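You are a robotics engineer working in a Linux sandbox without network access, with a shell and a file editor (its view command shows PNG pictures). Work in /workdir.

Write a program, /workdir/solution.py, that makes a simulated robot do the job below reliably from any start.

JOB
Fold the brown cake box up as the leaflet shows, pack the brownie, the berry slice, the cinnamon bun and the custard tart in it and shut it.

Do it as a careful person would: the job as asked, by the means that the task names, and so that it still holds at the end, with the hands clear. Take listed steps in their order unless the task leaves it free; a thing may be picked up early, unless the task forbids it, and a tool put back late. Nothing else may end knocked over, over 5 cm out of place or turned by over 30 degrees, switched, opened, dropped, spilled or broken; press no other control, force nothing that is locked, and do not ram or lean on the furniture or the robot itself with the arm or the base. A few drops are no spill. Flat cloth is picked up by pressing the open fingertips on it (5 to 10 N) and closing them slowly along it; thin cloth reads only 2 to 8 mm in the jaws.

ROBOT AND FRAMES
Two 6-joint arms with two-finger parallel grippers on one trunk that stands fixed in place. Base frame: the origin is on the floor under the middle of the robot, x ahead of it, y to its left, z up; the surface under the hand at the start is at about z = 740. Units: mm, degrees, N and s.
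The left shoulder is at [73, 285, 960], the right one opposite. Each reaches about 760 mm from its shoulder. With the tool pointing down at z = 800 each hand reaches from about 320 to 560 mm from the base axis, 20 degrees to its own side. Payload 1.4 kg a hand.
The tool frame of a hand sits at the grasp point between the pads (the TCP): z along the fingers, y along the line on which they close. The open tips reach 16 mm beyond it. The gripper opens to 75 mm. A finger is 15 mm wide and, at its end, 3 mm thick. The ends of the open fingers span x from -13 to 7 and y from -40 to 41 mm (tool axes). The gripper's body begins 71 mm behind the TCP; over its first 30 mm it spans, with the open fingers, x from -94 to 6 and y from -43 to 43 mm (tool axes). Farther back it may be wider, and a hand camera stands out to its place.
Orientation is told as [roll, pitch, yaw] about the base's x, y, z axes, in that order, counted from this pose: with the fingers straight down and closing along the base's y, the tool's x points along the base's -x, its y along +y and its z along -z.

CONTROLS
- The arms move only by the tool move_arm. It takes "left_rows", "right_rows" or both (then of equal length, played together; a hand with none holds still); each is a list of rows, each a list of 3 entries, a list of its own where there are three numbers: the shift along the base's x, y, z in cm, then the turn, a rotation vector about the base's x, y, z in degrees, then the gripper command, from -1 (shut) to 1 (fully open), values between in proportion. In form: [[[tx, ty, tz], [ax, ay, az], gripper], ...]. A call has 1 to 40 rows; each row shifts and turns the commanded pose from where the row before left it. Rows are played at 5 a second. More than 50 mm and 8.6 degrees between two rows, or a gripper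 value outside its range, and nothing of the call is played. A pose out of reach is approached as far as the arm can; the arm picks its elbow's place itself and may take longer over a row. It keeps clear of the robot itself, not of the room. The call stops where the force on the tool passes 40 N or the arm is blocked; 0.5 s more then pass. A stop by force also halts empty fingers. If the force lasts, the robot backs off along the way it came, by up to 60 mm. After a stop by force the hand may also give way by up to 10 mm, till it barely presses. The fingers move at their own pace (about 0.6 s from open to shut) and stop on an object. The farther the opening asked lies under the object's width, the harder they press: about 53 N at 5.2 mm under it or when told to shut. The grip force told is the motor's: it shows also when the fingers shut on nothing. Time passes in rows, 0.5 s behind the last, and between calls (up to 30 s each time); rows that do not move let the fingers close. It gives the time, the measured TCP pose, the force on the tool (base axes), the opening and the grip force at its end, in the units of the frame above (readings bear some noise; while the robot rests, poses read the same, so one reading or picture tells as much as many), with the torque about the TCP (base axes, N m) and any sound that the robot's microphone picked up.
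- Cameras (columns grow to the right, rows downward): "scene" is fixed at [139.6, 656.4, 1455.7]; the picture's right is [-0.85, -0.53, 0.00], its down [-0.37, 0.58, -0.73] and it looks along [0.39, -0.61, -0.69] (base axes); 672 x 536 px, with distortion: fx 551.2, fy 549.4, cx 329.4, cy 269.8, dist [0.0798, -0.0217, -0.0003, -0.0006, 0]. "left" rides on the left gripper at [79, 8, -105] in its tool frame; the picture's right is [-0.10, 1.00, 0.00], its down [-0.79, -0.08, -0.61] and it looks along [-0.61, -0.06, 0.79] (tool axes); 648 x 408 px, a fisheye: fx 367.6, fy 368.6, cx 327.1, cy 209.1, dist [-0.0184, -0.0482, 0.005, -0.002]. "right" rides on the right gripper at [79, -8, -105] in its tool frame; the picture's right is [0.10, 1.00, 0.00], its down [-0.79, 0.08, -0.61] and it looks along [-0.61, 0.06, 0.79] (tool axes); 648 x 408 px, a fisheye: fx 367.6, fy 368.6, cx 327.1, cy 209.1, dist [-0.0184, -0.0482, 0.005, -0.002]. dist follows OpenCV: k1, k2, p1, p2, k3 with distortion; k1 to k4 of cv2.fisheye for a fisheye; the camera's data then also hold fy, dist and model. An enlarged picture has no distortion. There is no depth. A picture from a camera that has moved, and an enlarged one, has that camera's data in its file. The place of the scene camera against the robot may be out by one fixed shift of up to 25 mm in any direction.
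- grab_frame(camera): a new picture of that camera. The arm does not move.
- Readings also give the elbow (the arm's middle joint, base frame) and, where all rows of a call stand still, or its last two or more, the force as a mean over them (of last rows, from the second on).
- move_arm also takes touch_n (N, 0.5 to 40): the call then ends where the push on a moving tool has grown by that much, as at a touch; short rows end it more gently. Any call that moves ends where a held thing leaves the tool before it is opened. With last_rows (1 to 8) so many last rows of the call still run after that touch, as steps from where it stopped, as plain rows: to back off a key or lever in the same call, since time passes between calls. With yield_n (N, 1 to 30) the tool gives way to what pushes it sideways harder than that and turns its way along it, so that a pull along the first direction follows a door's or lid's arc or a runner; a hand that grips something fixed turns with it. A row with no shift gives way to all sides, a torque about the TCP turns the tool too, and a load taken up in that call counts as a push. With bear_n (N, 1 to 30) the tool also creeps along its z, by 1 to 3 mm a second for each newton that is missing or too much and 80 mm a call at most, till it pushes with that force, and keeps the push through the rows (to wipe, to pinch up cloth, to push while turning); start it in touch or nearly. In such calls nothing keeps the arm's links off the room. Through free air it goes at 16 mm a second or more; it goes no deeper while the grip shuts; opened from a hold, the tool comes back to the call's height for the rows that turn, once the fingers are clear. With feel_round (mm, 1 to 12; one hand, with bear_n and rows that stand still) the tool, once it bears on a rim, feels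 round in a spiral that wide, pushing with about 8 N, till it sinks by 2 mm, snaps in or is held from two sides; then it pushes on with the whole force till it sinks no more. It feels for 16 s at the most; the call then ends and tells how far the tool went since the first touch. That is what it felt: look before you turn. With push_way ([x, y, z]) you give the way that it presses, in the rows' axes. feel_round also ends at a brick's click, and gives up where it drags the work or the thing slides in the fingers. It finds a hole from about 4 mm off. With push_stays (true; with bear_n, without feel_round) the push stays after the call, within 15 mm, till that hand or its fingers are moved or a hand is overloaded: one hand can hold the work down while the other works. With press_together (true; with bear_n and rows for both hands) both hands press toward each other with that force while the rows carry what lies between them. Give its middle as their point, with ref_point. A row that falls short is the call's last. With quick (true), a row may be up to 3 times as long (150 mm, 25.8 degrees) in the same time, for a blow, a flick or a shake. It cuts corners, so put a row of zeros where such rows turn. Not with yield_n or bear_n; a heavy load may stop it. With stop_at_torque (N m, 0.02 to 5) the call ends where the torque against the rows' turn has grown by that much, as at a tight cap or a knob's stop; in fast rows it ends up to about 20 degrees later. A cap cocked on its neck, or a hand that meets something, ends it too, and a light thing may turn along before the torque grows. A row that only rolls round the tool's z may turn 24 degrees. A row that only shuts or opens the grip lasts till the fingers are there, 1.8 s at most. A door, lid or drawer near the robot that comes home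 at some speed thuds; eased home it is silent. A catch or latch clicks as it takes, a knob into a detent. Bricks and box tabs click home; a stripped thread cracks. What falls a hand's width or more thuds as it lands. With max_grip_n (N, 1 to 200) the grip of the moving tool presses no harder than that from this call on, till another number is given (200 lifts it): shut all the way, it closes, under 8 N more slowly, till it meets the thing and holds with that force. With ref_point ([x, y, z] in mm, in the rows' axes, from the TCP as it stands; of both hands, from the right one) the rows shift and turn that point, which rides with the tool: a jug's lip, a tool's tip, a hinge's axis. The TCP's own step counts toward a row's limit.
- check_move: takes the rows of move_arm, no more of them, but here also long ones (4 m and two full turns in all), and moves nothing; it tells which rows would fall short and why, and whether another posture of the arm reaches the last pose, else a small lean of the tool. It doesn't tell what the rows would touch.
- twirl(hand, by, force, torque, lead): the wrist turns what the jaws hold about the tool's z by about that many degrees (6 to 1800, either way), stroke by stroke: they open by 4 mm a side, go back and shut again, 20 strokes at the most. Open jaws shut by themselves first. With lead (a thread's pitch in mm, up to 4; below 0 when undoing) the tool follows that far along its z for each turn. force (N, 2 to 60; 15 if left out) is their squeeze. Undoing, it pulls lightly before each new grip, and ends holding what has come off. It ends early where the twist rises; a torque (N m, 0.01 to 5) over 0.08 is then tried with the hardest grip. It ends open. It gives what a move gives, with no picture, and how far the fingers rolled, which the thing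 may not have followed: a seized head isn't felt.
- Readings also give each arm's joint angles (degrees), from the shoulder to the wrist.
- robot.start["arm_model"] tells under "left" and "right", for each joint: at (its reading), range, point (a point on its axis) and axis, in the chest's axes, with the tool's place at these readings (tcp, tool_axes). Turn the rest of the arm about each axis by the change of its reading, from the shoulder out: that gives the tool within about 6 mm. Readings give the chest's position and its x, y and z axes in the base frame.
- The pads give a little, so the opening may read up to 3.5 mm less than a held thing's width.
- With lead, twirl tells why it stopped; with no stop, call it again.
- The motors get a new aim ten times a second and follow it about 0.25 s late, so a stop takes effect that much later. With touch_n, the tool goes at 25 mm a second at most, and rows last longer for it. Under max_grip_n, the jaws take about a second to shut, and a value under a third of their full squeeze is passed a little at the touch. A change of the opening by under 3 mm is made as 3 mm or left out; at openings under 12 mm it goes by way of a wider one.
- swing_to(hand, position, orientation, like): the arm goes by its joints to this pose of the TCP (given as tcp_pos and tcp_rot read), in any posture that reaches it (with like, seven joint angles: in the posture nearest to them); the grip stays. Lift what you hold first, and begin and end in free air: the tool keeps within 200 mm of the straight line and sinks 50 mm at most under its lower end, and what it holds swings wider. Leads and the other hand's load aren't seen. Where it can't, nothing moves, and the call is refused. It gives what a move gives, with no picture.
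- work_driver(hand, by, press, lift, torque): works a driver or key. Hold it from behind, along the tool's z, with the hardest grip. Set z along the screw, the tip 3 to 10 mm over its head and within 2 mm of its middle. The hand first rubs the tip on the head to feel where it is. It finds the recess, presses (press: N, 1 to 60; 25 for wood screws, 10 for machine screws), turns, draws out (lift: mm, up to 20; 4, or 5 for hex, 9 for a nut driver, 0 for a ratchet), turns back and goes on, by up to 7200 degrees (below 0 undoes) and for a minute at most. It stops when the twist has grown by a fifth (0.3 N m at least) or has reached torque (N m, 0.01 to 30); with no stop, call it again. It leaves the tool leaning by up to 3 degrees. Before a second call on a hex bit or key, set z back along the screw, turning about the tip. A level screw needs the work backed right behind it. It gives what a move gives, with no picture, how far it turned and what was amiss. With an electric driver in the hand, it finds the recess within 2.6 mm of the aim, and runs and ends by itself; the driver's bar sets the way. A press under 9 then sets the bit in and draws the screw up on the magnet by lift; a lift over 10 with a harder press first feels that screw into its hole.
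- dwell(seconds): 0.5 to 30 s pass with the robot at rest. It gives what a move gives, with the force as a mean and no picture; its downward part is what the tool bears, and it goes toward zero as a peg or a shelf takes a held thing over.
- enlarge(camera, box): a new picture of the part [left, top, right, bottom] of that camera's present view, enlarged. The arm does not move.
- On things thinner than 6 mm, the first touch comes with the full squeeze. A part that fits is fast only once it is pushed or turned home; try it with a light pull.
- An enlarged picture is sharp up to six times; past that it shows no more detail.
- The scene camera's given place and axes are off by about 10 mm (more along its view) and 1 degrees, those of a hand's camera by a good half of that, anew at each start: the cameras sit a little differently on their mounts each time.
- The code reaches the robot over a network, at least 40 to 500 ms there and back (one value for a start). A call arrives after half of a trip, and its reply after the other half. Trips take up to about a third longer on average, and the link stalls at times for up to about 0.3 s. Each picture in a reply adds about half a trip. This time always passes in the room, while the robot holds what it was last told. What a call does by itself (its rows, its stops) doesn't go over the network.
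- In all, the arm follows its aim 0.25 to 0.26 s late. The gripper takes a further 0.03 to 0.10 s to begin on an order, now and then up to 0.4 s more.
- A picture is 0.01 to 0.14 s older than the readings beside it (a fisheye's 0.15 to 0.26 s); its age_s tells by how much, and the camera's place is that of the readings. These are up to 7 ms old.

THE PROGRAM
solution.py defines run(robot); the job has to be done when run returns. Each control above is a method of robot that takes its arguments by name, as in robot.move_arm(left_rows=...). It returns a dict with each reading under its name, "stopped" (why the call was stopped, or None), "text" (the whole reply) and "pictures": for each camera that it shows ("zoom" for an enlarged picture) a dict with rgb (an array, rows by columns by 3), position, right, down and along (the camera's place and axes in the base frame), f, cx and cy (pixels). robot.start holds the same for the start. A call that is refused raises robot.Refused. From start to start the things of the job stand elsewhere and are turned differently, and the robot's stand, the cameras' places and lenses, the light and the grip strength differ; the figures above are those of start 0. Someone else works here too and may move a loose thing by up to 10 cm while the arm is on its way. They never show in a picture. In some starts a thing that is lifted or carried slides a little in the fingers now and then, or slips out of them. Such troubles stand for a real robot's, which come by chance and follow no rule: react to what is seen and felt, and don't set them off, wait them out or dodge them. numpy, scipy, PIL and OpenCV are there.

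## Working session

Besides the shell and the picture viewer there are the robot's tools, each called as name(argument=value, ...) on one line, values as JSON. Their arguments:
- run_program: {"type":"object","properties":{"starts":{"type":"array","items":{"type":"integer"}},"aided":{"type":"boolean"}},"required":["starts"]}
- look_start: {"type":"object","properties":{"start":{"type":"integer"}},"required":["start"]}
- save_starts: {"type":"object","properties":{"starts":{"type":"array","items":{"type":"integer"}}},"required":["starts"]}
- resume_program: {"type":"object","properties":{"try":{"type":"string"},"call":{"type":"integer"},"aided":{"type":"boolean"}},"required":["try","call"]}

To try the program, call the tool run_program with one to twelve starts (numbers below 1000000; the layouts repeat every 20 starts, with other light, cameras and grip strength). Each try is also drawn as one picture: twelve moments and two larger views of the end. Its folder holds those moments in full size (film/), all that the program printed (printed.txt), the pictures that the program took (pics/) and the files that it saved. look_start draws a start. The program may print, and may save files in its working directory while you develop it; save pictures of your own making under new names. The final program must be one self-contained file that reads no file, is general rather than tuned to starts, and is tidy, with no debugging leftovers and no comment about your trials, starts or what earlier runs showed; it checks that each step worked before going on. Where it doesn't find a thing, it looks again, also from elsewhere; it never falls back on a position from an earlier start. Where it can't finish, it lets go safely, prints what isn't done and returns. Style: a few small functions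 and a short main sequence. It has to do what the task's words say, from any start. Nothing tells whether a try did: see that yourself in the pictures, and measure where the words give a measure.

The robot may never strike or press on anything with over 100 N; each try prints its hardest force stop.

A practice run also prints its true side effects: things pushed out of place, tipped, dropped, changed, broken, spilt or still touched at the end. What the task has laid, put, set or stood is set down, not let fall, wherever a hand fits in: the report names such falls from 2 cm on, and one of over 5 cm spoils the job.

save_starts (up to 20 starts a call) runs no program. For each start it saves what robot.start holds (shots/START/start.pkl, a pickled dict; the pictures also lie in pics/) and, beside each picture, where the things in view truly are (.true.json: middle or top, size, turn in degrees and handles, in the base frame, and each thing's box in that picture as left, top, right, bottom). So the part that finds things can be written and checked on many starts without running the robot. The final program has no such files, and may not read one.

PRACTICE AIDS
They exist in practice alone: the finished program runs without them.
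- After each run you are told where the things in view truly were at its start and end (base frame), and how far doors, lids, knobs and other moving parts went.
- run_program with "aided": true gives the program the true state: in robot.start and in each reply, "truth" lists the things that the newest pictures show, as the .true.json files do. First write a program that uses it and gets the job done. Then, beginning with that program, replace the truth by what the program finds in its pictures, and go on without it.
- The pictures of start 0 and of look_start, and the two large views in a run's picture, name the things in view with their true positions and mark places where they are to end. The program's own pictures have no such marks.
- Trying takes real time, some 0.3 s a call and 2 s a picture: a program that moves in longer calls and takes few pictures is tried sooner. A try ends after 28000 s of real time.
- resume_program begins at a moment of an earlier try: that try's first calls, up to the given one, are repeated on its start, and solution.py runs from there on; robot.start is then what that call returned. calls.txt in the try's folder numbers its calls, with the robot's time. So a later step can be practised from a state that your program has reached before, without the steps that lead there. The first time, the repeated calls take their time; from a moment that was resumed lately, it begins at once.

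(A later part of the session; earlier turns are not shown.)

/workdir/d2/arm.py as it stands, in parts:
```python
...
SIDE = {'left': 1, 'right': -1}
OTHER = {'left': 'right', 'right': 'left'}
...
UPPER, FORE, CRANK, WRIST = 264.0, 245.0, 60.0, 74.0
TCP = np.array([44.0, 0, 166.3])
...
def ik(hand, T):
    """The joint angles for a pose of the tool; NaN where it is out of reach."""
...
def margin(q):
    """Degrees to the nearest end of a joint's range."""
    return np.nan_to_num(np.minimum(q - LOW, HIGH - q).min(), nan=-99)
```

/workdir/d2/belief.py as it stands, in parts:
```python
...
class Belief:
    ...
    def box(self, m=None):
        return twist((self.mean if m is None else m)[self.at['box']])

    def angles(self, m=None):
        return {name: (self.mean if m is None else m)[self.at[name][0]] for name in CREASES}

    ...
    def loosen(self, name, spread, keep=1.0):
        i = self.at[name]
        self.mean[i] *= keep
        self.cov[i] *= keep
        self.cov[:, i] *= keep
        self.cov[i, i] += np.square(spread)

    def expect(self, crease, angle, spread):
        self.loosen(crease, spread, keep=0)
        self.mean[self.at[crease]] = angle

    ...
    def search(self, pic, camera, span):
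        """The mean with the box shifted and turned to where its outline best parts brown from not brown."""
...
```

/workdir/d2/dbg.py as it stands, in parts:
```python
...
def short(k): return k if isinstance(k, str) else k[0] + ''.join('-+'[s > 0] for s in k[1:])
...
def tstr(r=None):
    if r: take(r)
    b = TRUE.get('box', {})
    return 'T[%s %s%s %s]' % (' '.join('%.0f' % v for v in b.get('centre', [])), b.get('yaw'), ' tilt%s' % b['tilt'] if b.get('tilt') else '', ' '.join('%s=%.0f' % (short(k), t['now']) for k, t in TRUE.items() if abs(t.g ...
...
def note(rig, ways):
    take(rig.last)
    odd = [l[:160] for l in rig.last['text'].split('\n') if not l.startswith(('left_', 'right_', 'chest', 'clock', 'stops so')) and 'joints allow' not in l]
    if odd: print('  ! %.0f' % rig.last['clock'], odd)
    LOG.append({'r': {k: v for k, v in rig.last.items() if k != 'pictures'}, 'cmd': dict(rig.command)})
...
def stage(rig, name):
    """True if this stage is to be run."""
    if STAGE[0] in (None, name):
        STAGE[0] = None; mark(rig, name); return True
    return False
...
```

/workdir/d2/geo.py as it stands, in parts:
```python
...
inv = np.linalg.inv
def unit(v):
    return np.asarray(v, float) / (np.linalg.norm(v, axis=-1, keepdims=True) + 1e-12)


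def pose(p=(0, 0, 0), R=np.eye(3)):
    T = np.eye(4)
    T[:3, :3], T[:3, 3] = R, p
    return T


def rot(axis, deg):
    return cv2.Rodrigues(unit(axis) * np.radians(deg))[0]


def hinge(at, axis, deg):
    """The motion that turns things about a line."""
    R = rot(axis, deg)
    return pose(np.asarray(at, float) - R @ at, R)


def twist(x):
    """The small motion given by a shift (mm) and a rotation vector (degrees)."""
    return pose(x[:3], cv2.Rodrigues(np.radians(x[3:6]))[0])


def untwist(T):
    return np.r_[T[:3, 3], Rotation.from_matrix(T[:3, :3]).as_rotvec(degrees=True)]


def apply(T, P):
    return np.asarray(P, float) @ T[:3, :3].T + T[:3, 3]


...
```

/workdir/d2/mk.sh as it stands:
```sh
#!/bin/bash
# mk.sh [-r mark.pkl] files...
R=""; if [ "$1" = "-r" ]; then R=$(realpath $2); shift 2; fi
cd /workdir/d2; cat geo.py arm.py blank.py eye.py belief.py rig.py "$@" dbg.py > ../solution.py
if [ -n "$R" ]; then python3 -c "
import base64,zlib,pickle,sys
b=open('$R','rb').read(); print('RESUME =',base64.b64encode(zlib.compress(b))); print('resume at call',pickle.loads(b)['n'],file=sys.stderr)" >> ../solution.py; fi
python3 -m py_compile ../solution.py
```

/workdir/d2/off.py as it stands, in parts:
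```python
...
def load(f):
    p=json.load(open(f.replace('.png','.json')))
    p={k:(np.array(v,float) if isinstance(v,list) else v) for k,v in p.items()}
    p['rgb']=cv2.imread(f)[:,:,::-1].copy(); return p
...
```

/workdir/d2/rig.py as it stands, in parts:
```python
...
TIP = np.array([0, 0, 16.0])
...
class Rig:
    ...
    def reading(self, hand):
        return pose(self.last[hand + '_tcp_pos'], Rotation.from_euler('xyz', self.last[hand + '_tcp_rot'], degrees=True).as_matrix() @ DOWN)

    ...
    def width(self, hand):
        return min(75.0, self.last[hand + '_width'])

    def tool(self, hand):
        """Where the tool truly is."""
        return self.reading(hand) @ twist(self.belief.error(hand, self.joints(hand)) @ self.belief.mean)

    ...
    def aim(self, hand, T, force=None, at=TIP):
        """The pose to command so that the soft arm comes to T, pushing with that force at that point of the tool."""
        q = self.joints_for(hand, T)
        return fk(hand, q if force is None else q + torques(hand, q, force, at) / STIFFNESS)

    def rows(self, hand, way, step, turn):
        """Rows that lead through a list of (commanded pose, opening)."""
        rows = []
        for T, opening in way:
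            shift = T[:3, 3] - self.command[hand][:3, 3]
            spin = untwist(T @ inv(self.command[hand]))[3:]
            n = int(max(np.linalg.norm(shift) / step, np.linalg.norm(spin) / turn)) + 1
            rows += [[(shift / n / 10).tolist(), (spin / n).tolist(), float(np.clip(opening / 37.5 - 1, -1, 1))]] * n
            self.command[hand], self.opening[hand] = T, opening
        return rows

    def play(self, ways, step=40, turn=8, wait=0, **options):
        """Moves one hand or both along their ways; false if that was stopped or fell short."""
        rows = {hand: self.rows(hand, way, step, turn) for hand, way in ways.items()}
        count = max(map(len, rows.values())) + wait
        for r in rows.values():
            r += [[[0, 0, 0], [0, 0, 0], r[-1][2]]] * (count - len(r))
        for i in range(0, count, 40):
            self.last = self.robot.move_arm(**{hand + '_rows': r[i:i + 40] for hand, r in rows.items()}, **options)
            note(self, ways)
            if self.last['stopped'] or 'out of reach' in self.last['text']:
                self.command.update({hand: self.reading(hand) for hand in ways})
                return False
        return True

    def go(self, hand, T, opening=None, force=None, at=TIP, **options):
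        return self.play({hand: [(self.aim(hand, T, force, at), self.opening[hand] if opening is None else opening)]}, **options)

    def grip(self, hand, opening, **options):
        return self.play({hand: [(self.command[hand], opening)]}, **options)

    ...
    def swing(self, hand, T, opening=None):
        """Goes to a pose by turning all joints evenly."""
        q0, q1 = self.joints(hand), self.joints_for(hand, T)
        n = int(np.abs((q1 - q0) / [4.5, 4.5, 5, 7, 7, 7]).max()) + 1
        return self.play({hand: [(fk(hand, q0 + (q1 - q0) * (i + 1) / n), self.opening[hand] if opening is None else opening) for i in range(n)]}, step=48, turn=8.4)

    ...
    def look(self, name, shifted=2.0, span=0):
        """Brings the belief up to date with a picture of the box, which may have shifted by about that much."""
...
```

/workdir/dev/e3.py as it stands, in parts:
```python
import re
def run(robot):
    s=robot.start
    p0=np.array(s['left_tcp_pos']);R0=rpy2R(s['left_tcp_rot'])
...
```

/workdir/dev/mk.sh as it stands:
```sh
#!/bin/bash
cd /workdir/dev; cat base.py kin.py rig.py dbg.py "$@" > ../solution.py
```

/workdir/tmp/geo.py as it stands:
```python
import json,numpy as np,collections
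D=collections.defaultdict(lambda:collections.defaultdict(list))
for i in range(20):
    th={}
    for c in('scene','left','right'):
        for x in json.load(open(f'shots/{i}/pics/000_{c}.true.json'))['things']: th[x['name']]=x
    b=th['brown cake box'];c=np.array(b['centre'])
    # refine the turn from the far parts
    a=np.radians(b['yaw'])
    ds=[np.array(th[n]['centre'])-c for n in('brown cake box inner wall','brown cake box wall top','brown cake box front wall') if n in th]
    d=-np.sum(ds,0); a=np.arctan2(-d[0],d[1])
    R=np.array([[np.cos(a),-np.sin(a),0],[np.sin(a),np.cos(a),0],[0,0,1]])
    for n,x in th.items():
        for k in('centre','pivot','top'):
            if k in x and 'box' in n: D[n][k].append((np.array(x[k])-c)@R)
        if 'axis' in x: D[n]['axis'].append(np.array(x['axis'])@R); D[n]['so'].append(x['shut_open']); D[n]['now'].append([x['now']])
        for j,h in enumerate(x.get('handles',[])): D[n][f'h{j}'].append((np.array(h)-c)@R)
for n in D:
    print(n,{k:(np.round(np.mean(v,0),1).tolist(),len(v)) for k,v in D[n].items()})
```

View /workdir/tmp/a.png

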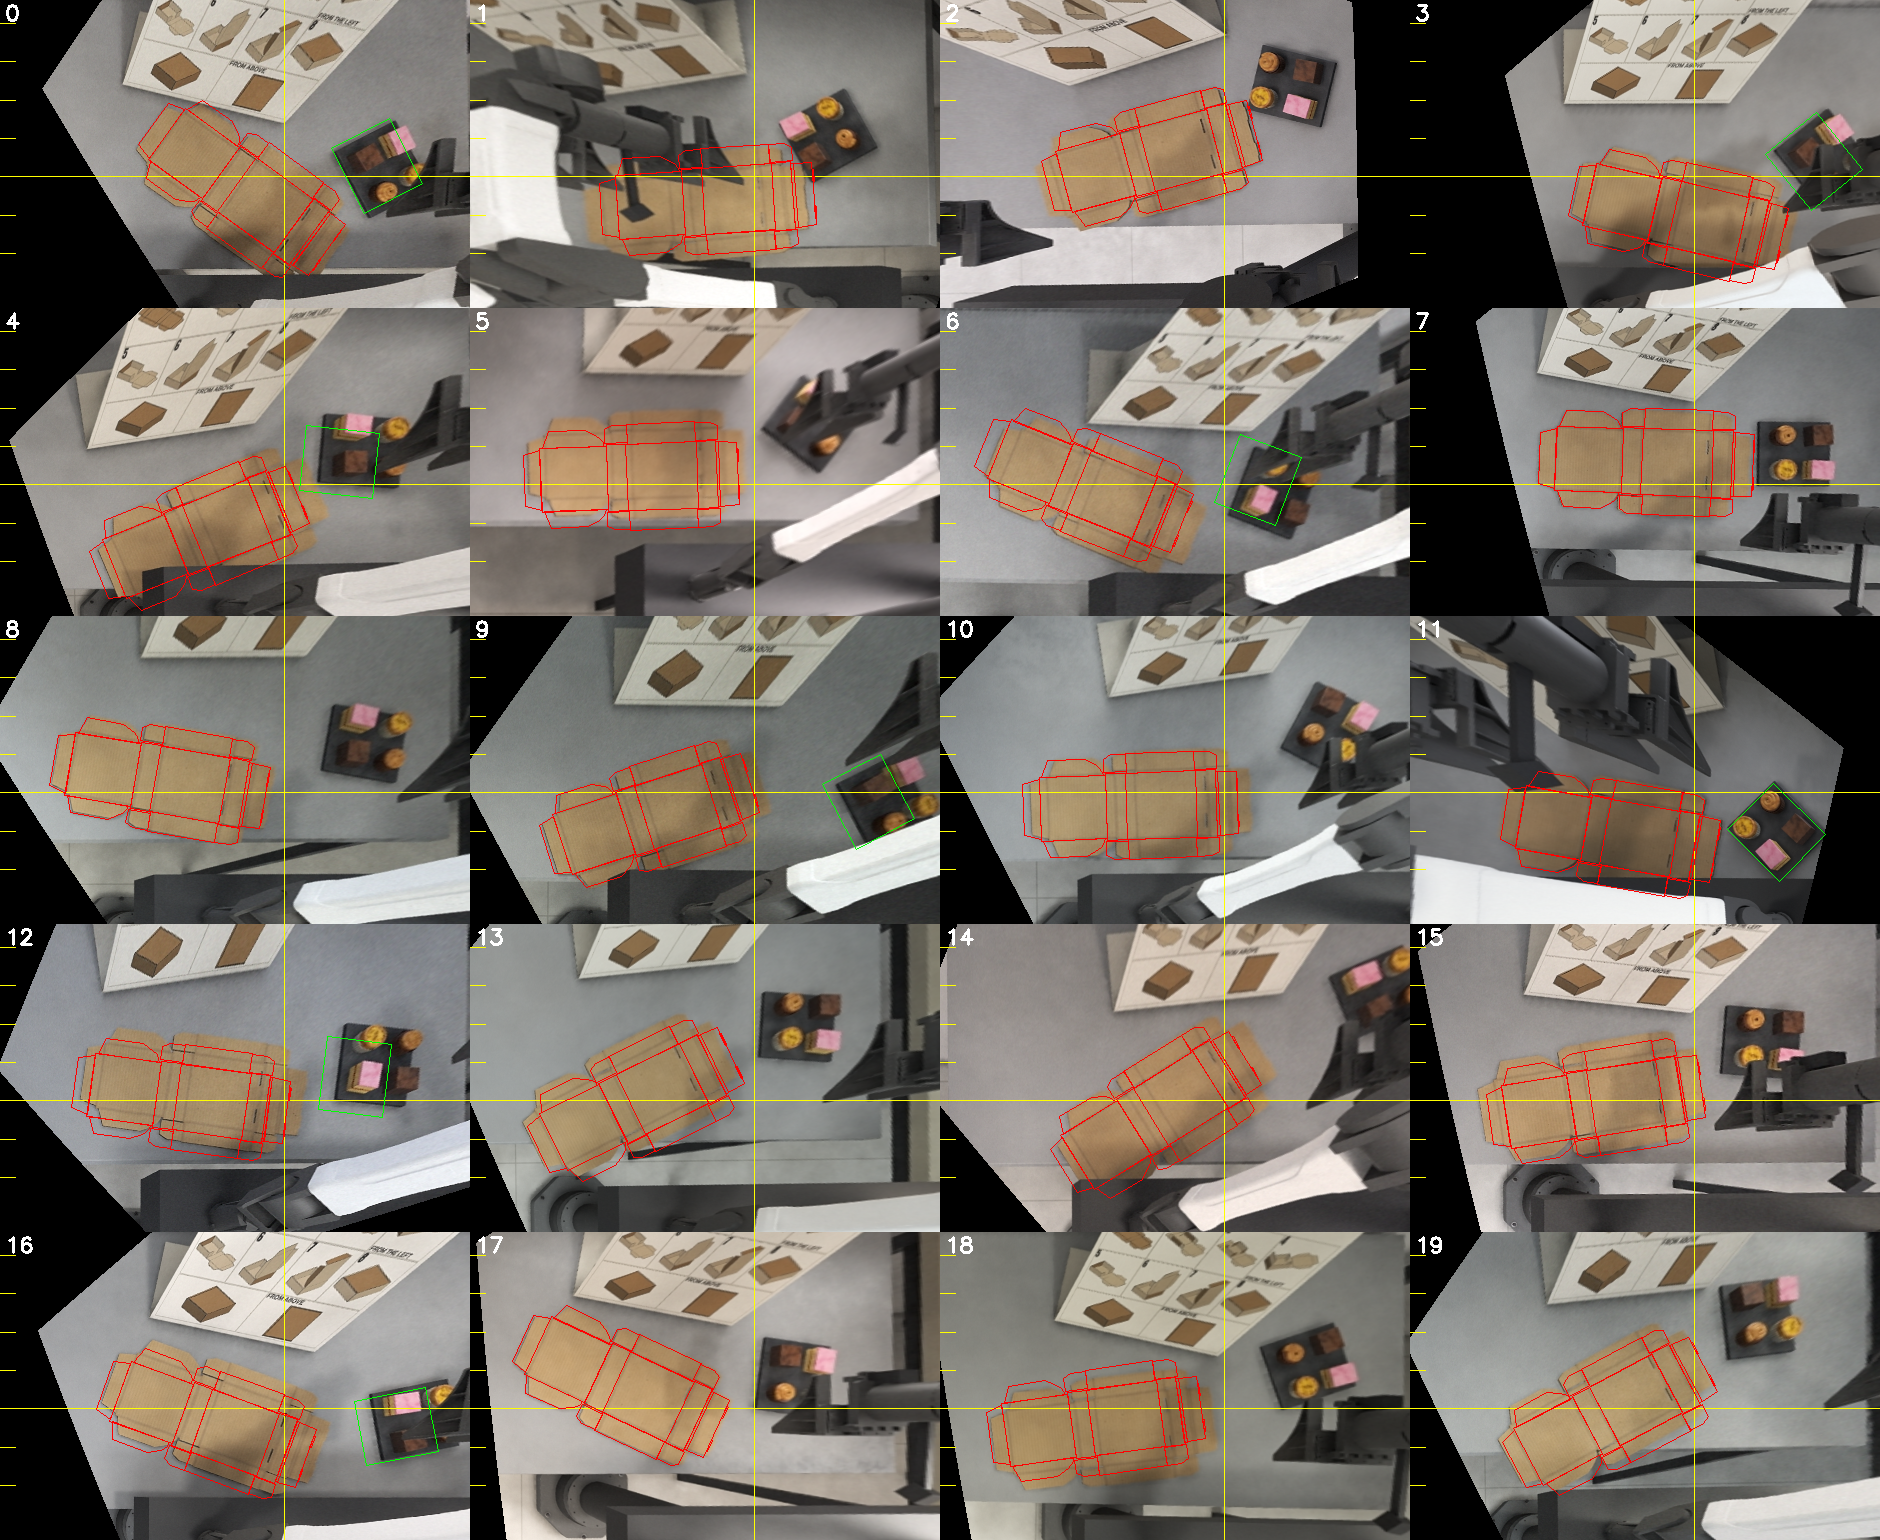

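```bash
cd /workdir && python3 - <<'EOF'
import pickle
L=pickle.load(open('runs/020_start21/log.pkl','rb'))
for e in L:
    if 'out of reach' in e['r']['text']: print(e['r']['text'][:500], e['r']['stopped']); break
L=pickle.load(open('runs/021_start21/log.pkl','rb'))
for e in L:
    if e['r']['stopped']: print(e['r']['text'][:300], '|', e['r']['stopped']); break
s=open('d2/rig.py').read()
i=s.index("    def rows("); j=s.index("    def go(")
s=s[:i]+'''    def steps(self, hand, way, step, turn):
        """Divides a list of (commanded pose, opening) into rows' worth."""
        steps, last = [], self.command[hand]
        for T, opening in way:
            shift, spin = T[:3, 3] - last[:3, 3], untwist(T @ inv(last))[3:]
            n = int(max(np.linalg.norm(shift) / step, np.linalg.norm(spin) / turn)) + 1
            steps += [(pose(last[:3, 3] + shift * i / n, twist(np.r_[0, 0, 0, spin * i / n])[:3, :3] @ last[:3, :3]), opening) for i in range(1, n + 1)]
            last = T
        return steps

    def row(self, hand, T, opening):
        shift, spin = T[:3, 3] - self.command[hand][:3, 3], untwist(T @ inv(self.command[hand]))[3:]
        self.command[hand], self.opening[hand] = T, opening
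        return [(shift / 10).tolist(), spin.tolist(), float(np.clip(opening / 37.5 - 1, -1, 1))]

    def play(self, ways, step=40, turn=8, wait=0, **options):
        """Moves one hand or both along their ways; false if that was stopped or fell short."""
        while ways:
            steps = {hand: self.steps(hand, way, step, turn) for hand, way in ways.items()}
            count = max(map(len, steps.values())) + wait
            steps = {hand: s + s[-1:] * (count - len(s)) for hand, s in steps.items()}
            self.last = self.robot.move_arm(**{hand + '_rows': [self.row(hand, *s) for s in steps[hand][:40]] for hand in steps}, **options)
            note(self, ways)
            played, stopped = 40, self.last['stopped']
            if stopped or 'out of reach' in self.last['text']:
                self.command.update({hand: self.reading(hand) for hand in ways})
                if 'left the tool' not in str(stopped):
                    return False
                played = int(re.search(r'stopped in row (\\d+)', self.last['text'])[1]) - 1
            ways, wait = {hand: s[played:] for hand, s in steps.items() if s[played:]}, 0
        return True

'''+s[j:]
open('d2/rig.py','w').write(s)
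s=open('d2/geo.py').read()
if 'import re' not in s: open('d2/geo.py','w').write('import re\n\n'+s)
EOF
```

```text
clock: 49.7
left_tcp_pos: [454.5, 115.3, 766.4]
left_tcp_rot: [6.2, -22.9, -87.9]
left_ft_force: [1.2, 0.0, -0.5]
left_mean force: [0.66, 0.58, 1.13]
left_moment: [0.03, -0.04, -0.02]
left_width: 75.0
left_gripper_force: 0.1
left_joint angles: [23.3, 40.1, 0.0, 101.6, 22.3, 72.3, -60.9]
left_elbow: [233.9, 225.0, 1162.0]
left hand out of reach, approached as far as the arm can: row 1 (row 1: the arm can't take that pose from this posture; short by 0.0 mm and 3.0 degrees)
right_tcp_pos: [461.9, - None
clock: 78.2
left_tcp_pos: [304.9, 292.5, 949.0]
left_tcp_rot: [-2.8, -1.2, 0.0]
left_ft_force: [0.6, -0.5, 0.5]
left_moment: [0.01, -0.02, 0.01]
left_width: 69.7
left_gripper_force: 0.1
left_joint angles: [-0.1, 3.0, 0.0, 108.4, 67.4, 87.2, -0.1]
left_elbow: [94.0, 300.0, 1224.1]
right_tcp_pos: [442 | stopped in row 1 (right hand): the held thing left the tool; the commanded pose is now the measured one
```

```bash
cd /workdir && python3 - <<'EOF'
s=open('d2/rig.py').read()
s=s.replace("if stopped or 'out of reach' in self.last['text']:","if stopped:")
s=s.replace("false if that was stopped or fell short","false if that was stopped")
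open('d2/rig.py','w').write(s)
EOF
cat > d2/lib.py <<'EOF'


def held(c, lean, tilt):
    """The tool's axes in a flap's frame (x outward, z up): closing along x, its camera toward c * y, leaning toward the camera, tilted inward."""
    return rot(Y, -tilt) @ rot(X, -c * lean) @ np.column_stack([c * Y, c * X, -Z])


def placed(frame, R, point, at):
    return frame @ pose(np.asarray(point, float) - R @ at, R)


class Hand:
    """One hand at work on a flap, in that flap's frame; which = 1 is its outer pad, -1 its inner one."""

    def __init__(self, rig, name, frame, c, lean):
        self.rig, self.name, self.local, self.c, self.lean = rig, name, frame, c, lean

    def frame(self):
        return self.rig.belief.box() @ self.local

    def at(self, which, width):
        return np.array([np.interp(self.lean, [-5, 5], [-5, 6.5]), self.c * which * width / 2, 16])

    def pose(self, point, which=0, width=0, tilt=0):
        return placed(self.frame(), held(self.c, self.lean, tilt), point, self.at(which, width))

    def stop(self, point, which=0, width=0, tilt=0, force=(0, 0, 0), opening=None):
        T = self.pose(point, which, width, tilt)
        return self.rig.aim(self.name, T, self.frame()[:3, :3] @ force, self.at(which, width)), width if opening is None else opening

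    def go(self, *stops, **options):
        return self.rig.play({self.name: stops}, **options)

    def tip(self, which=0):
        return apply(inv(self.frame()) @ self.rig.tool(self.name), self.at(which, self.rig.width(self.name)))

    def tell(self, what):
        r, h = self.rig.last, self.name
        print(what, h[0], self.tip(-1), self.tip(1), 'w%.1f/%.0fN' % (r[h + '_width'], r[h + '_gripper_force']), 'F', np.round(-np.array(r[h + '_ft_force']) @ self.frame()[:3, :3]), tstr())


def side_frame(s):
    return pose([s * 86.5, 0, 0], rot(Z, 90 - 90 * s))


def bite(h, y, reach=51):
    w = reach + 14
    h.go(h.stop([reach + 4, y, 0], 1, w, -6, (0, 0, -3)), h.stop([-10, y, 3], -1, w, -3.5, (0, 0, -16)), step=6)
    h.rig.grip(h.name, 0, max_grip_n=7, wait=5)
    h.tell('bite')


def raise_side(rig, s):
    a, b = Hand(rig, 'right', side_frame(s), -s, 30), Hand(rig, 'left', side_frame(s), s, 30)
    for h in (a, b):
        h.go(h.stop([57, h.c * 72, 75], 1, 66), h.stop([57, h.c * 72, 20], 1, 66, -5))
        rig.look(h.name, shifted=3)
    bite(a, a.c * 72)
    a.go(a.stop([a.tip(-1)[0], a.c * 72, 3], -1, rig.width(a.name), 4, (0, 0, -16), 0), turn=3); a.tell('lift')
    bite(b, b.c * 72)
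    a.go(a.stop([a.tip(-1)[0], a.c * 72, 4], -1, 70), a.stop([-20, a.c * 72, 25], -1, 70), step=15)
    a.go(a.stop([-86.5, a.c * 66, 25], 0, 70), a.stop([-86.5, a.c * 66, 3], 0, 70, 0, (0, 0, -18)), step=15); a.tell('hold')
    y = b.c * 66
    b.go(b.stop([51, b.c * 72, 1], 1, 60, 0, (-4, 0, 0))); b.tell('open')
    for t in (15, 30, 45, 60, 75, 90):
        edge = apply(hinge([0, 0, 1.5], -Y, t), [51.2, y, 0])
        b.go(b.stop(edge - [0, 0, np.interp(t, [30, 90], [7, 18])], 1, 60, 0, (-4, 0, 1)), step=5); b.tell('t%d' % t)
    for t in (105, 120, 135):
        M = hinge([0, 0, 1.5], -Y, t)
        b.go(b.stop(apply(M, [37, y, 0]), 1, 60, 0, 4 * M[:3, 2]), step=5); b.tell('t%d' % t)
    a.tell('hold')
    b.go(b.stop([-10, y, 45], 1, 70), b.stop([30, y, 50], 1, 70), b.stop([30, y, 80], 1, 70), step=10)
    a.go(a.stop([-86.5, a.c * 66, 70], 0, 70), step=15); b.tell('free')
    rig.belief.expect(('side', s), 68, 8)
    rig.look(a.name, shifted=5); rig.look(b.name)


def fold_ear(rig, s, t):
    name = 'left' if t > 0 else 'right'
    w, h = Hand(rig, name, side_frame(s), s * t, 35), Hand(rig, OTHER[name], side_frame(s), -s * t, 30)
    wall = hinge([0, 0, 1.5], -Y, rig.belief.angles()['side', s])
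    h.go(h.stop([-86.5, h.c * 80, 70], 0, 70), h.stop([-86.5, h.c * 80, 20], 0, 70), h.stop([-86.5, h.c * 80, 3], 0, 70, 0, (0, 0, -12)), step=20)
    w.go(w.stop([32, w.c * 135, 75], -1, 75), w.stop([32, w.c * 135, 24], -1, 75), step=20); w.tell('behind')
    for a in (0, 30, 60, 90, 120, 140, 160):
        r = np.radians(a); rho = 42
        p = np.array([2 - rho * np.sin(r), w.c * (88.3 + rho * np.cos(r)), 24]) + 5 * np.array([np.cos(r), w.c * np.sin(r), 0])
        w.go(w.stop(p, -1, 75, 0, -1.5 * np.array([np.cos(r), w.c * np.sin(r), 0])), step=8); w.tell('a%d' % a)
    w.go(w.stop([-12, w.c * 48, 20], -1, 45), w.stop([-4, w.c * 48, 20], -1, 25), w.stop([-1.5, w.c * 48, 20], 0, 0), wait=4, max_grip_n=15, step=5); w.tell('pinch')
    w.go(w.stop([-1.5, w.c * 48, 20], 0, 50), w.stop([-1.5, w.c * 48, 75], 0, 50), step=10); w.tell('free')
    h.go(h.stop([-86.5, h.c * 80, 70], 0, 70), step=20)
    rig.belief.expect(('ear', s, t), 90, 10); rig.belief.loosen(('side', s), 4)
    rig.look(h.name, shifted=5)
EOF
cat > d2/e3.py <<'EOF'


def trial(rig):
    if stage(rig, 'a'):
        rig.look('left', span=250); rig.look('scene', shifted=0)
        for name in ('left', 'right'):
            h = Hand(rig, name, side_frame(1), SIDE[name], 30)
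            rig.swing(name, h.pose([-20, h.c * 120, 130]))
            rig.look(name, shifted=5, span=30)
        raise_side(rig, 1)
    if stage(rig, 'b'): raise_side(rig, -1)
    if stage(rig, 'c'): fold_ear(rig, 1, -1)
    if stage(rig, 'd'): pass
EOF
d2/mk.sh lib.py e3.py
```

```text
(no output)
```

run_program(starts=[30], aided=true)

```text
start 30: the program crashed; ended at 13 s after 6 calls; force stops 0; side effects: none; picture: runs/023_start30/film.png
truly, at the start (base frame, mm): brown cake box middle [368.0, 164.0, 741.0], turned 2.0 degrees; brownie middle [612.0, -214.0, 759.0], turned -116.0 degrees; brown cake box inside top [368.0, 166.0, 743.0], turned 2.0 degrees; berry slice middle [570.0, -293.0, 759.0], turned -122.0 degrees; cinnamon bun middle [529.0, -170.0, 761.0], turned -99.0 degrees; custard tart middle [488.0, -248.0, 759.0], turned -119.0 degrees; brown cake box front wall middle [372.0, 47.0, 741.0], turned to -0.0 degrees (shut 90.0, open 0.0); brown cake box left front ear middle [260.0, 43.0, 741.0], turned to -0.0 degrees (shut 90.0, open 0.0); brown cake box wall top middle [373.0, 18.0, 741.0], turned to -0.0 degrees (shut 90.0, open 0.0); brown cake box left side middle [256.0, 160.0, 741.0], turned to 0.0 degrees (shut 90.0, open 0.0); brown cake box inner wall middle [374.0, -10.0, 741.0], turned to -0.0 degrees (shut 90.0, open 0.0); brown cake box right front ear middle [484.0, 51.0, 741.0], turned to -0.0 degrees (shut 90.0, open 0.0); brown cake box right side middle [480.0, 168.0, 741.0], turned to 0.0 degrees (shut 90.0, open 0.0); brown cake box back wall middle [364.0, 282.0, 741.0], turned to -0.0 degrees (shut 90.0, open 0.0); brown cake box left back ear middle [252.0, 277.0, 741.0], turned to 0.0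 degrees (shut 90.0, open 0.0); brown cake box right back ear middle [476.0, 285.0, 741.0], turned to 0.0 degrees (shut 90.0, open 0.0)
truly, at the end (base frame, mm): brown cake box middle [368.0, 164.0, 741.0], turned 2.0 degrees; brownie middle [612.0, -214.0, 759.0], turned -116.0 degrees; brown cake box inside top [368.0, 166.0, 743.0], turned 2.0 degrees; berry slice middle [570.0, -293.0, 759.0], turned -122.0 degrees; cinnamon bun middle [529.0, -170.0, 761.0], turned -99.0 degrees; custard tart middle [488.0, -248.0, 759.0], turned -119.0 degrees; brown cake box right front ear middle [484.0, 51.0, 741.0], turned to -0.0 degrees (shut 90.0, open 0.0); brown cake box wall top middle [373.0, 18.0, 741.0], turned to -0.0 degrees (shut 90.0, open 0.0); brown cake box front wall middle [372.0, 47.0, 741.0], turned to -0.0 degrees (shut 90.0, open 0.0); brown cake box right back ear middle [476.0, 285.0, 741.0], turned to 0.0 degrees (shut 90.0, open 0.0); brown cake box inner wall middle [374.0, -10.0, 741.0], turned to -0.0 degrees (shut 90.0, open 0.0); brown cake box back wall middle [364.0, 282.0, 741.0], turned to -0.0 degrees (shut 90.0, open 0.0); brown cake box right lid wing middle [462.0, 401.0, 741.0], turned to 0.0 degrees (shut 90.0, open 0.0); brown cake box lid middle [360.0, 394.0, 741.0], turned to 0.0 degrees (shut 90.0, open 0.0); brown cake box right side middle [480.0, 168.0, 741.0], turned to 0.0 degrees (shut 90.0, open 0.0); brown cake box left front ear middle [260.0, 43.0, 741.0], turned to -0.0 degrees (shut 90.0, open 0.0)
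truly, parts that move: brown cake box front wall turns from 90 (shut) to 0 (open) degrees: -0 at the start, -0 to -0 on the way, -0 at the end; brown cake box left front ear turns from 90 (shut) to 0 (open) degrees: -0 at the start, -0 to -0 on the way, -0 at the end; brown cake box wall top turns from 90 (shut) to 0 (open) degrees: -0 at the start, -0 to -0 on the way, -0 at the end; brown cake box left side turns from 90 (shut) to 0 (open) degrees: 0 at the start, 0 to 0 on the way, 0 at the end; brown cake box inner wall turns from 90 (shut) to 0 (open) degrees: -0 at the start, -0 to -0 on the way, -0 at the end; brown cake box right front ear turns from 90 (shut) to 0 (open) degrees: -0 at the start, -0 to -0 on the way, -0 at the end; brown cake box right side turns from 90 (shut) to 0 (open) degrees: 0 at the start, 0 to 0 on the way, 0 at the end; brown cake box back wall turns from 90 (shut) to 0 (open) degrees: -0 at the start, -0 to -0 on the way, -0 at the end
== mark a call 0 0s T[368 164 741 2.0 ]
mount left [-7.3  4.4  3.2  0.1 -0.  -0.7] 0.94
  v000 left 140/143 B[370 163 740.4 1.3 ] T[368 164 741 2.0 ]
  v001 scene 276/351 B[368 163 740.7 2.9 ] T[368 164 741 2.0 ]
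  v003 left 106/123 B[365 160 739.8 2.8 ] T[368 164 741 2.0 ]
mount right [-1.5 -4.5 -5.4 -0.1 -0.1 -0.3] 0.91
  v005 right 167/172 B[362 162 739.3 1.3 ] T[368 164 741 2.0 ]
Traceback (most recent call last):
  File "solution.py", line 758, in run
    try: trial(rig)
         ~~~~~^^^^^
  File "solution.py", line 688, in trial
    raise_side(rig, 1)
    ~~~~~~~~~~^^^^^^^^
  File "solution.py", line 642, in raise_side
    h.go(h.stop([57, h.c * 72, 75], 1, 66), h.stop([57, h.c * 72, 20], 1, 66, -5))
                                            ~~~~~~^^^^^^^^^^^^^^^^^^^^^^^^^^^^^^^
  File "solution.py", line 615, in stop
    return self.rig.aim(self.name, T, self.frame()[:3, :3] @ force, self.at(which, width)), width if opening is None else opening
           ~~~~~~~~~~~~^^^^^^^^^^^^^^^^^^^^^^^^^^^^^^^^^^^^^^^^^^^^^^^^^^^^^^^^^^^^^^^^^^^
  File "solution.py", line 502, in aim
    q = self.joints_for(hand, T)
  File "solution.py", line 494, in joints_for
    raise Trouble(f'the {hand} hand cannot reach {T[:3, 3].round()}')
<run_path>.Trouble: the right hand cannot reach [476.  90. 779.]
```

```bash
cd /workdir && cat > tmp/t4.py <<'EOF'
import os; os.environ['MODS']='geo arm blank eye belief rig lib dbg'
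exec(open('d2/off.py').read())
def reach(hand,T):
    # mm of spare reach
    s,R=SIDE[hand],T[:3,:3]; w=T[:3,3]-R@TCP-[60,300*s,960]; e=unit([w[0],w[1],0]); p=np.arctan2(-R[2,2],R[:,2]@e); d=np.cos(p)*e-np.sin(p)*Z
    return UPPER+np.hypot(FORE,CRANK)-np.hypot((w-WRIST*d)@e-20,w[2]-WRIST*d[2])
for x in (350,400,450):
 for a in (-30,-15,0,15):
  out=[]
  for y in (60,120,180,240):
    B=pose([x,y,740],rot(Z,a)); F=B@side_frame(1); o=''
    for c,lean in ((-1,30),(-1,42),(1,-30),(1,-42)):
        T=placed(F,held(c,lean,-4),[23,-80,0],TIP); o+=' %4.0f/%3.0f'%(reach('right',T),margin(ik('right',T)))
    out.append(o)
  print(x,'%3d'%a,' |'.join(out))
EOF
python3 tmp/t4.py
```

```text
350 -30   189/ 60  233/ 48  252/-30  280/-32 |  159/ 69  206/ 55  228/-39  258/-41 |  122/ 71  170/ 65  195/-46  227/-48 |   81/ 63  130/ 68  155/-52  189/-54
350 -15   136/ 64  171/ 55  182/-12  204/-13 |  108/ 66  147/ 58  162/-20  188/-22 |   73/ 62  116/ 62  134/-27  163/-30 |   34/ 52   79/ 60  100/-33  131/-36
350   0    80/ 53  105/ 49  110/  5  123/  5 |   53/ 50   83/ 51   91/ -3  109/ -4 |   19/ 42   53/ 54   64/-10   87/-12 |  -19/-99   18/ 42   32/-16   57/-19
350  15    27/ 32   39/ 39   40/ 20   43/ 22 |   -2/-99   16/ 36   19/ 12   27/ 14 |  -36/-99  -13/-99   -8/-99    5/  6 |  -74/-99  -47/-99  -40/-99  -23/-99
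400 -30   144/ 69  186/ 61  204/-27  232/-29 |  117/ 70  162/ 66  183/-35  214/-38 |   83/ 64  131/ 69  154/-42  186/-44 |   45/ 55   93/ 62  118/-48  152/-50
400 -15    90/ 61  123/ 53  134/ -9  155/-10 |   64/ 58  102/ 57  116/-17  141/-19 |   33/ 51   74/ 59   91/-24  119/-27 |   -3/-99   40/ 51   60/-30   90/-33
400   0    34/ 40   57/ 48   61/  7   73/  7 |    9/ 33   37/ 50   44/ -0   61/ -1 |  -22/-99   10/ 35   20/ -7   41/ -9 |  -57/-99  -22/-99  -10/-99   15/-15
400  15   -18/-99   -8/-99   -8/-99   -6/-99 |  -45/-99  -30/-99  -27/-99  -21/-99 |  -77/-99  -56/-99  -52/-99  -41/-99 | -112/-99  -88/-99  -82/-99  -67/-99
450 -30    97/ 67  139/ 60  156/-24  183/-27 |   73/ 62  117/ 64  137/-32  168/-35 |   43/ 54   89/ 62  111/-39  144/-41 |    7/ 31   55/ 54   79/-44  112/-47
450 -15    43/ 49   75/ 53   85/ -7  105/ -9 |   20/ 44   56/ 55   69/-14   93/-17 |   -9/-99   31/ 48   46/-21   74/-24 |  -43/-99   -0/-99   18/-27   47/-30
450   0   -12/-99    8/ 33   12/  9   23/  9 |  -36/-99  -10/-99   -3/-99   12/  1 |  -64/-99  -34/-99  -25/-99   -6/-99 |  -97/-99  -64/-99  -53/-99  -30/-99
450  15   -64/-99  -56/-99  -56/-99  -56/-99 |  -89/-99  -76/-99  -74/-99  -69/-99 | -119/-99 -101/-99  -97/-99  -88/-99 | -152/-99 -130/-99 -125/-99 -112/-99
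```

```bash
cd /workdir && cat >> d2/lib.py <<'EOF'


def leaning(heading, lean, camera):
    """The tool's axes with its camera toward one heading, then leaning toward another (degrees about z)."""
    return rot(rot(Z, heading) @ Y, lean) @ rot(Z, camera) @ np.diag([1.0, -1, -1])


def drag(rig, goal):
    spots = {'left': np.array([0, 250, 3.0]), 'right': np.array([0, -120, 3.0])}
    def stop(name, B, dz, f):
        p = apply(B, spots[name] + [0, 0, dz]); az = np.degrees(np.arctan2(p[1] - 300 * SIDE[name], p[0] - 60))
        R = leaning(az + 180, 15, az + 180)
        return rig.aim(name, pose(p - R @ TIP, R), np.array([0, 0, -f])), 0
    B = rig.belief.box()
    for name in spots: rig.swing(name, stop(name, B, 60, 0)[0], 0)
    rig.play({name: [stop(name, B, 12, 0), stop(name, B, 0, 6)] for name in spots}, step=12)
    d = untwist(goal @ inv(B)); shift = goal[:3, 3] - B[:3, 3]
    way = [pose(B[:3, 3] + shift * f * [1, 1, 0], rot(Z, d[5] * f) @ B[:3, :3]) for f in np.linspace(0, 1, 11)[1:]]
    rig.play({name: [stop(name, W, 0, 6) for W in way] for name in spots}, step=20, wait=2)
    print('tips', [apply(inv(goal) @ rig.tool(n), TIP) for n in spots], [rig.last[n + '_ft_force'] for n in spots], tstr())
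    rig.play({name: [(stop(name, goal, 80, 0)[0], 75)] for name in spots}, step=20)
    rig.belief.mean[rig.belief.at['box'][[0, 1, 5]]] = untwist(goal)[[0, 1, 5]]
EOF
cat > d2/e3.py <<'EOF'


def trial(rig):
    if stage(rig, 'a'):
        rig.look('left', span=250); rig.look('scene', shifted=0)
        drag(rig, pose([400, 110, 740], rot(Z, -18)))
        for name in ('left', 'right'):
            h = Hand(rig, name, side_frame(1), SIDE[name], 30)
            rig.swing(name, h.pose([-20, h.c * 120, 130]))
            rig.look(name, shifted=20, span=60)
        raise_side(rig, 1)
    if stage(rig, 'b'): raise_side(rig, -1)
    if stage(rig, 'c'): fold_ear(rig, 1, -1)
    if stage(rig, 'd'): pass
EOF
d2/mk.sh lib.py e3.py
```

```text
(no output)
```

run_program(starts=[30], aided=true)

```text
start 30: the program ran to its end; ended at 136 s after 74 calls; force stops 0; side effects: none; picture: runs/024_start30/film.png
truly, at the start (base frame, mm): brown cake box middle [368.0, 164.0, 741.0], turned 2.0 degrees; brownie middle [612.0, -214.0, 759.0], turned -116.0 degrees; brown cake box inside top [368.0, 166.0, 743.0], turned 2.0 degrees; berry slice middle [570.0, -293.0, 759.0], turned -122.0 degrees; cinnamon bun middle [529.0, -170.0, 761.0], turned -99.0 degrees; custard tart middle [488.0, -248.0, 759.0], turned -119.0 degrees; brown cake box front wall middle [372.0, 47.0, 741.0], turned to -0.0 degrees (shut 90.0, open 0.0); brown cake box left front ear middle [260.0, 43.0, 741.0], turned to -0.0 degrees (shut 90.0, open 0.0); brown cake box wall top middle [373.0, 18.0, 741.0], turned to -0.0 degrees (shut 90.0, open 0.0); brown cake box left side middle [256.0, 160.0, 741.0], turned to 0.0 degrees (shut 90.0, open 0.0); brown cake box inner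 wall middle [374.0, -10.0, 741.0], turned to -0.0 degrees (shut 90.0, open 0.0); brown cake box right front ear middle [484.0, 51.0, 741.0], turned to -0.0 degrees (shut 90.0, open 0.0); brown cake box right side middle [480.0, 168.0, 741.0], turned to 0.0 degrees (shut 90.0, open 0.0); brown cake box back wall middle [364.0, 282.0, 741.0], turned to -0.0 degrees (shut 90.0, open 0.0); brown cake box left back ear middle [252.0, 277.0, 741.0], turned to 0.0 degrees (shut 90.0, open 0.0); brown cake box right back ear middle [476.0, 285.0, 741.0], turned to 0.0 degrees (shut 90.0, open 0.0)
truly, at the end (base frame, mm): brown cake box middle [396.0, 134.0, 742.0], turned -9.0 degrees; brownie middle [612.0, -214.0, 759.0], turned -116.0 degrees; brown cake box inside top [396.0, 135.0, 743.0], turned -9.0 degrees; berry slice middle [570.0, -293.0, 759.0], turned -122.0 degrees; cinnamon bun middle [529.0, -170.0, 761.0], turned -99.0 degrees; custard tart middle [488.0, -248.0, 759.0], turned -119.0 degrees; brown cake box back wall middle [413.0, 249.0, 742.0], turned to 0.0 degrees (shut 90.0, open 0.0); brown cake box right side middle [507.0, 117.0, 742.0], turned to 0.0 degrees (shut 90.0, open 0.0); brown cake box right front ear middle [489.0, 1.0, 742.0], turned to 0.0 degrees (shut 90.0, open 0.0); brown cake box front wall middle [378.0, 18.0, 742.0], turned to 0.0 degrees (shut 90.0, open 0.0); brown cake box right back ear middle [524.0, 232.0, 742.0], turned to 0.0 degrees (shut 90.0, open 0.0); brown cake box left back ear middle [302.0, 266.0, 742.0], turned to 0.0 degrees (shut 90.0, open 0.0); brown cake box wall top middle [374.0, -11.0, 742.0], turned to 0.0 degrees (shut 90.0, open 0.0); brown cake box left side middle [285.0, 150.0, 742.0], turned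 to 0.0 degrees (shut 90.0, open 0.0); brown cake box lid middle [430.0, 360.0, 742.0], turned to -0.0 degrees (shut 90.0, open 0.0); brown cake box inner wall middle [370.0, -39.0, 742.0], turned to 0.0 degrees (shut 90.0, open 0.0)
truly, parts that move: brown cake box front wall turns from 90 (shut) to 0 (open) degrees: -0 at the start, -0.1 to -0 on the way, 0 at the end; brown cake box left front ear turns from 90 (shut) to 0 (open) degrees: -0 at the start, -0 to -0 on the way, 0 at the end; brown cake box wall top turns from 90 (shut) to 0 (open) degrees: -0 at the start, -0 to 0.2 on the way, 0 at the end; brown cake box left side turns from 90 (shut) to 0 (open) degrees: 0 at the start, 0 to 6 on the way, 0 at the end; brown cake box inner wall turns from 90 (shut) to 0 (open) degrees: -0 at the start, -0 to -0 on the way, 0 at the end; brown cake box right front ear turns from 90 (shut) to 0 (open) degrees: -0 at the start, -0 to -0 on the way, 0 at the end; brown cake box right side turns from 90 (shut) to 0 (open) degrees: 0 at the start, 0 to 6.1 on the way, 0 at the end; brown cake box back wall turns from 90 (shut) to 0 (open) degrees: -0 at the start, -0 to -0 on the way, 0 at the end
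   -1.8] [-44.   79.8  -0. ] w69.5/0N F [ -5.  -4. -26.] T[395 134 741 -9.0 side-=3]
open l [ -0.9 -71.8   2.6] [ 58.4 -71.2   5.1] w59.3/0N F [ -8.   6. -23.] T[395 134 741 -9.0 side-=1]
t15 l [-21.8 -67.6   6.7] [ 38.2 -67.8   4.3] w60.0/0N F [-1.  0. -0.] T[395 134 741 -9.0 ]
t30 l [-32.  -66.6  19.6] [ 27.8 -67.1  15.7] w60.0/0N F [-1.  0.  2.] T[395 134 741 -9.0 ]
t45 l [-39.7 -66.7  27.7] [ 20.2 -67.4  23.6] w60.0/0N F [ 0. -0.  0.] T[395 134 741 -9.0 ]
t60 l [-51.1 -67.4  34.5] [  8.8 -68.1  30.3] w60.0/0N F [-1. -0. -0.] T[395 134 741 -9.0 ]
t75 l [-63.8 -66.8  38.5] [ -4.  -67.5  34.2] w60.0/0N F [-1. -1.  0.] T[395 134 741 -9.0 ]
t90 l [-76.9 -66.9  37.8] [-17.  -67.6  33.5] w60.0/0N F [-0.  0. -1.] T[395 134 741 -9.0 ]
t105 l [-84.8 -68.2  39.7] [-24.9 -68.9  35.4] w60.0/0N F [-1. -1. -0.] T[395 134 741 -9.0 ]
t120 l [-91.6 -67.8  34.7] [-31.7 -68.6  31.2] w60.0/0N F [-1.  0. -0.] T[395 134 741 -9.0 ]
t135 l [-94.9 -67.6  28.2] [-35.  -68.4  25. ] w60.0/0N F [-1. -1.  0.] T[395 134 741 -8.0 ]
hold r [-113.4   80.5   -1.8] [-43.9  79.8   0.3] w69.5/0N F [ -6.  -5. -26.] T[395 134 741 -8.0 ]
free l [-40.7 -67.7  77.2] [ 29.5 -67.4  76.6] w70.2/0N F [ 0. -1.  1.] T[395 134 742 -8.0 ]
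  v059 right 68/105 B[389 133 739.1 -7.7 side-=94 side+=90] T[395 134 742 -8.0 ]
  v060 left 24/160 B[390 131 739.1 -7.6 side-=95 side+=90] T[395 134 742 -8.0 ]
== mark c call 61 114s T[395 134 742 -8.0 ]
behind r [  32.9 -134.6   25.7] [ 107.9 -135.    25.6] w75.0/0N F [-2. -1.  0.] T[395 134 741 -9.0 ]
a0 r [   0.7 -131.8   21.4] [  75.7 -131.5   19.5] w75.0/0N F [-2. -2.  2.] T[396 134 741 -9.0 ]
a30 r [ -19.9 -125.    22.6] [  55.1 -124.8   20.8] w75.0/0N F [-2. -1.  1.] T[396 134 741 -9.0 ]
a60 r [ -35.5 -111.2   23.5] [  39.5 -110.9   22.3] w75.0/0N F [-2. -2.  1.] T[396 134 741 -9.0 ]
a90 r [-39.7 -89.5  27.1] [ 35.2 -89.1  27.4] w75.0/0N F [ 3.  2. -0.] T[396 134 741 -9.0 ]
a120 r [-34.3 -68.   25. ] [ 40.6 -67.6  26.1] w75.0/0N F [-2. -2.  1.] T[396 134 741 -9.0 ]
a140 r [-24.  -55.9  26.7] [ 51.  -55.5  28.4] w75.0/0N F [ 3.  1. -1.] T[396 134 741 -9.0 ]
a160 r [-11.3 -47.5  25.7] [ 63.7 -47.5  27.9] w75.0/0N F [ 2.  3. -1.] T[396 134 741 -9.0 ]
pinch r [-17.1 -48.2  18.2] [ 15.8 -48.2  18.2] w32.9/0N F [-1. -2.  0.] T[396 134 741 -9.0 ]
free r [-25.5 -47.9  71.8] [ 24.4 -47.7  71.7] w49.9/0N F [ 0. -0.  1.] T[396 134 741 -9.0 ]
  v073 left 47/84 B[389 132 739.3 -7.7 side-=93 side+=91 ear+-=96] T[396 134 742 -9.0 ]
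== mark d call 74 136s T[396 134 742 -9.0 ]
```

```bash
cd /workdir && head -42 runs/024_start30/printed.txt | cut -c1-200
```

```text
== mark a call 0 0s T[368 164 741 2.0 ]
mount left [-7.3  4.4  3.2  0.1 -0.  -0.7] 0.94
  v000 left 139/143 B[370 163 740.4 1.3 ] T[368 164 741 2.0 ]
  v001 scene 276/351 B[368 163 740.7 2.9 ] T[368 164 741 2.0 ]
tips [array([-17.7, 251. ,   1.9]), array([   2.3, -101.6,    7.6])] [[-3.8, 0.2, 4.8], [1.5, 2.9, 8.5]] T[395 139 742 -9.0 ]
  v008 left 132/138 B[389 129 741.3 -8.4 ] T[396 133 742 -9.0 ]
mount right [-1.7 -4.6 -5.4 -0.1 -0.  -0.3] 0.97
  v010 right 167/172 B[389 132 740.6 -9.7 ] T[396 133 742 -9.0 ]
  v012 right 151/190 B[390 133 740.4 -9.8 ] T[396 133 742 -9.0 ]
  v014 left 116/130 B[389 129 740.3 -8.6 ] T[396 133 742 -9.0 ]
bite r [  3.  -75.   -0.7] [ 48.3 -74.7  -2.6] w45.3/9N F [ -0.   2. -14.] T[397 133 742 -9.0 ]
lift r [  2.6 -75.3   0. ] [ 47.8 -75.2   3.2] w45.3/8N F [ -2.   1. -16.] T[397 133 742 -9.0 side+=6]
bite l [ 1.6 73.4  1. ] [51.4 73.3 -1.3] w49.9/7N F [ -1.  -2. -16.] T[397 133 741 -9.0 side+=6]
hold r [-130.1  -79.1    0.6] [-60.5 -79.3  -1. ] w69.7/0N F [  4.   6. -28.] T[397 133 741 -9.0 side+=6]
open l [-4.3 71.1  2.9] [54.8 71.4  4.1] w59.1/0N F [-5. -1. -6.] T[397 133 741 -9.0 ]
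t15 l [-16.4  65.6   6. ] [43.2 66.1  4.3] w59.6/0N F [-2. -1. -1.] T[397 133 741 -9.0 ]
t30 l [-28.2  64.6  17.8] [31.3 65.2 14.3] w59.6/0N F [-2. -1.  2.] T[397 133 741 -9.0 ]
t45 l [-37.6  64.8  26.2] [21.8 65.5 22.4] w59.6/0N F [-3.  0.  0.] T[397 133 741 -9.0 ]
t60 l [-48.2  64.6  31.6] [11.3 65.3 27.6] w59.6/0N F [-2.  1.  1.] T[397 133 741 -9.0 ]
t75 l [-60.5  64.4  35. ] [-1.  65.2 31. ] w59.6/0N F [-2. -1.  1.] T[397 133 741 -9.0 ]
t90 l [-72.9  64.6  34.2] [-13.5  65.4  30.2] w59.6/0N F [-2. -1. -1.] T[397 133 741 -9.0 ]
t105 l [-84.3  65.2  35.8] [-24.9  66.1  31.8] w59.6/0N F [-3. -0.  0.] T[397 133 741 -9.0 ]
t120 l [-93.   65.1  32.1] [-33.5  65.7  28. ] w59.6/0N F [-3. -1. -0.] T[397 133 741 -9.0 ]
t135 l [-99.5  65.5  26.7] [-40.   66.2  23. ] w59.6/0N F [-3. -1.  1.] T[397 134 741 -9.0 ]
hold r [-129.7  -79.2    0.5] [-60.  -79.5  -1. ] w69.7/0N F [  4.   6. -28.] T[397 134 741 -9.0 ]
free l [-40.5  65.9  76.8] [29.  66.  76.5] w69.5/0N F [-0.  0.  0.] T[397 133 742 -9.0 ]
  v034 right 100/117 B[389 130 740.3 -8.8 side+=88] T[397 133 742 -9.0 ]
  v035 left 77/165 B[391 131 741.1 -8.1 side+=92] T[397 133 742 -9.0 ]
== mark b call 36 69s T[397 133 742 -9.0 ]
  v037 right 108/198 B[388 130 740.6 -8.7 side+=88] T[397 133 742 -9.0 ]
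  v039 left 77/134 B[390 130 739.0 -8.3 side+=88] T[397 133 742 -9.0 ]
bite r [-1.9 78.3 -0. ] [56.2 77.4 -2.2] w58.2/8N F [ -1.  -4. -22.] T[396 133 742 -9.0 ]
lift r [-3.4 79.1  0.6] [54.7 78.   3.8] w58.2/8N F [ -2.  -3. -16.] T[396 133 742 -9.0 side-=6]
bite l [ -1.3 -74.3   0.5] [ 59.4 -72.6  -0.9] w60.7/5N F [ -1.   4. -27.] T[395 134 741 -9.0 side-=6]
hold r [-113.4   80.6   -1.8] [-44.   79.8  -0. ] w69.5/0N F [ -5.  -4. -26.] T[395 134 741 -9.0 side-=3]
open l [ -0.9 -71.8   2.6] [ 58.4 -71.2   5.1] w59.3/0N F [ -8.   6. -23.] T[395 134 741 -9.0 side-=1]
t15 l [-21.8 -67.6   6.7] [ 38.2 -67.8   4.3] w60.0/0N F [-1.  0. -0.] T[395 134 741 -9.0 ]
t30 l [-32.  -66.6  19.6] [ 27.8 -67.1  15.7] w60.0/0N F [-1.  0.  2.] T[395 134 741 -9.0 ]
t45 l [-39.7 -66.7  27.7] [ 20.2 -67.4  23.6] w60.0/0N F [ 0. -0.  0.] T[395 134 741 -9.0 ]
t60 l [-51.1 -67.4  34.5] [  8.8 -68.1  30.3] w60.0/0N F [-1. -0. -0.] T[395 134 741 -9.0 ]
t75 l [-63.8 -66.8  38.5] [ -4.  -67.5  34.2] w60.0/0N F [-1. -1.  0.] T[395 134 741 -9.0 ]
t90 l [-76.9 -66.9  37.8] [-17.  -67.6  33.5] w60.0/0N F [-0.  0. -1.] T[395 134 741 -9.0 ]
```

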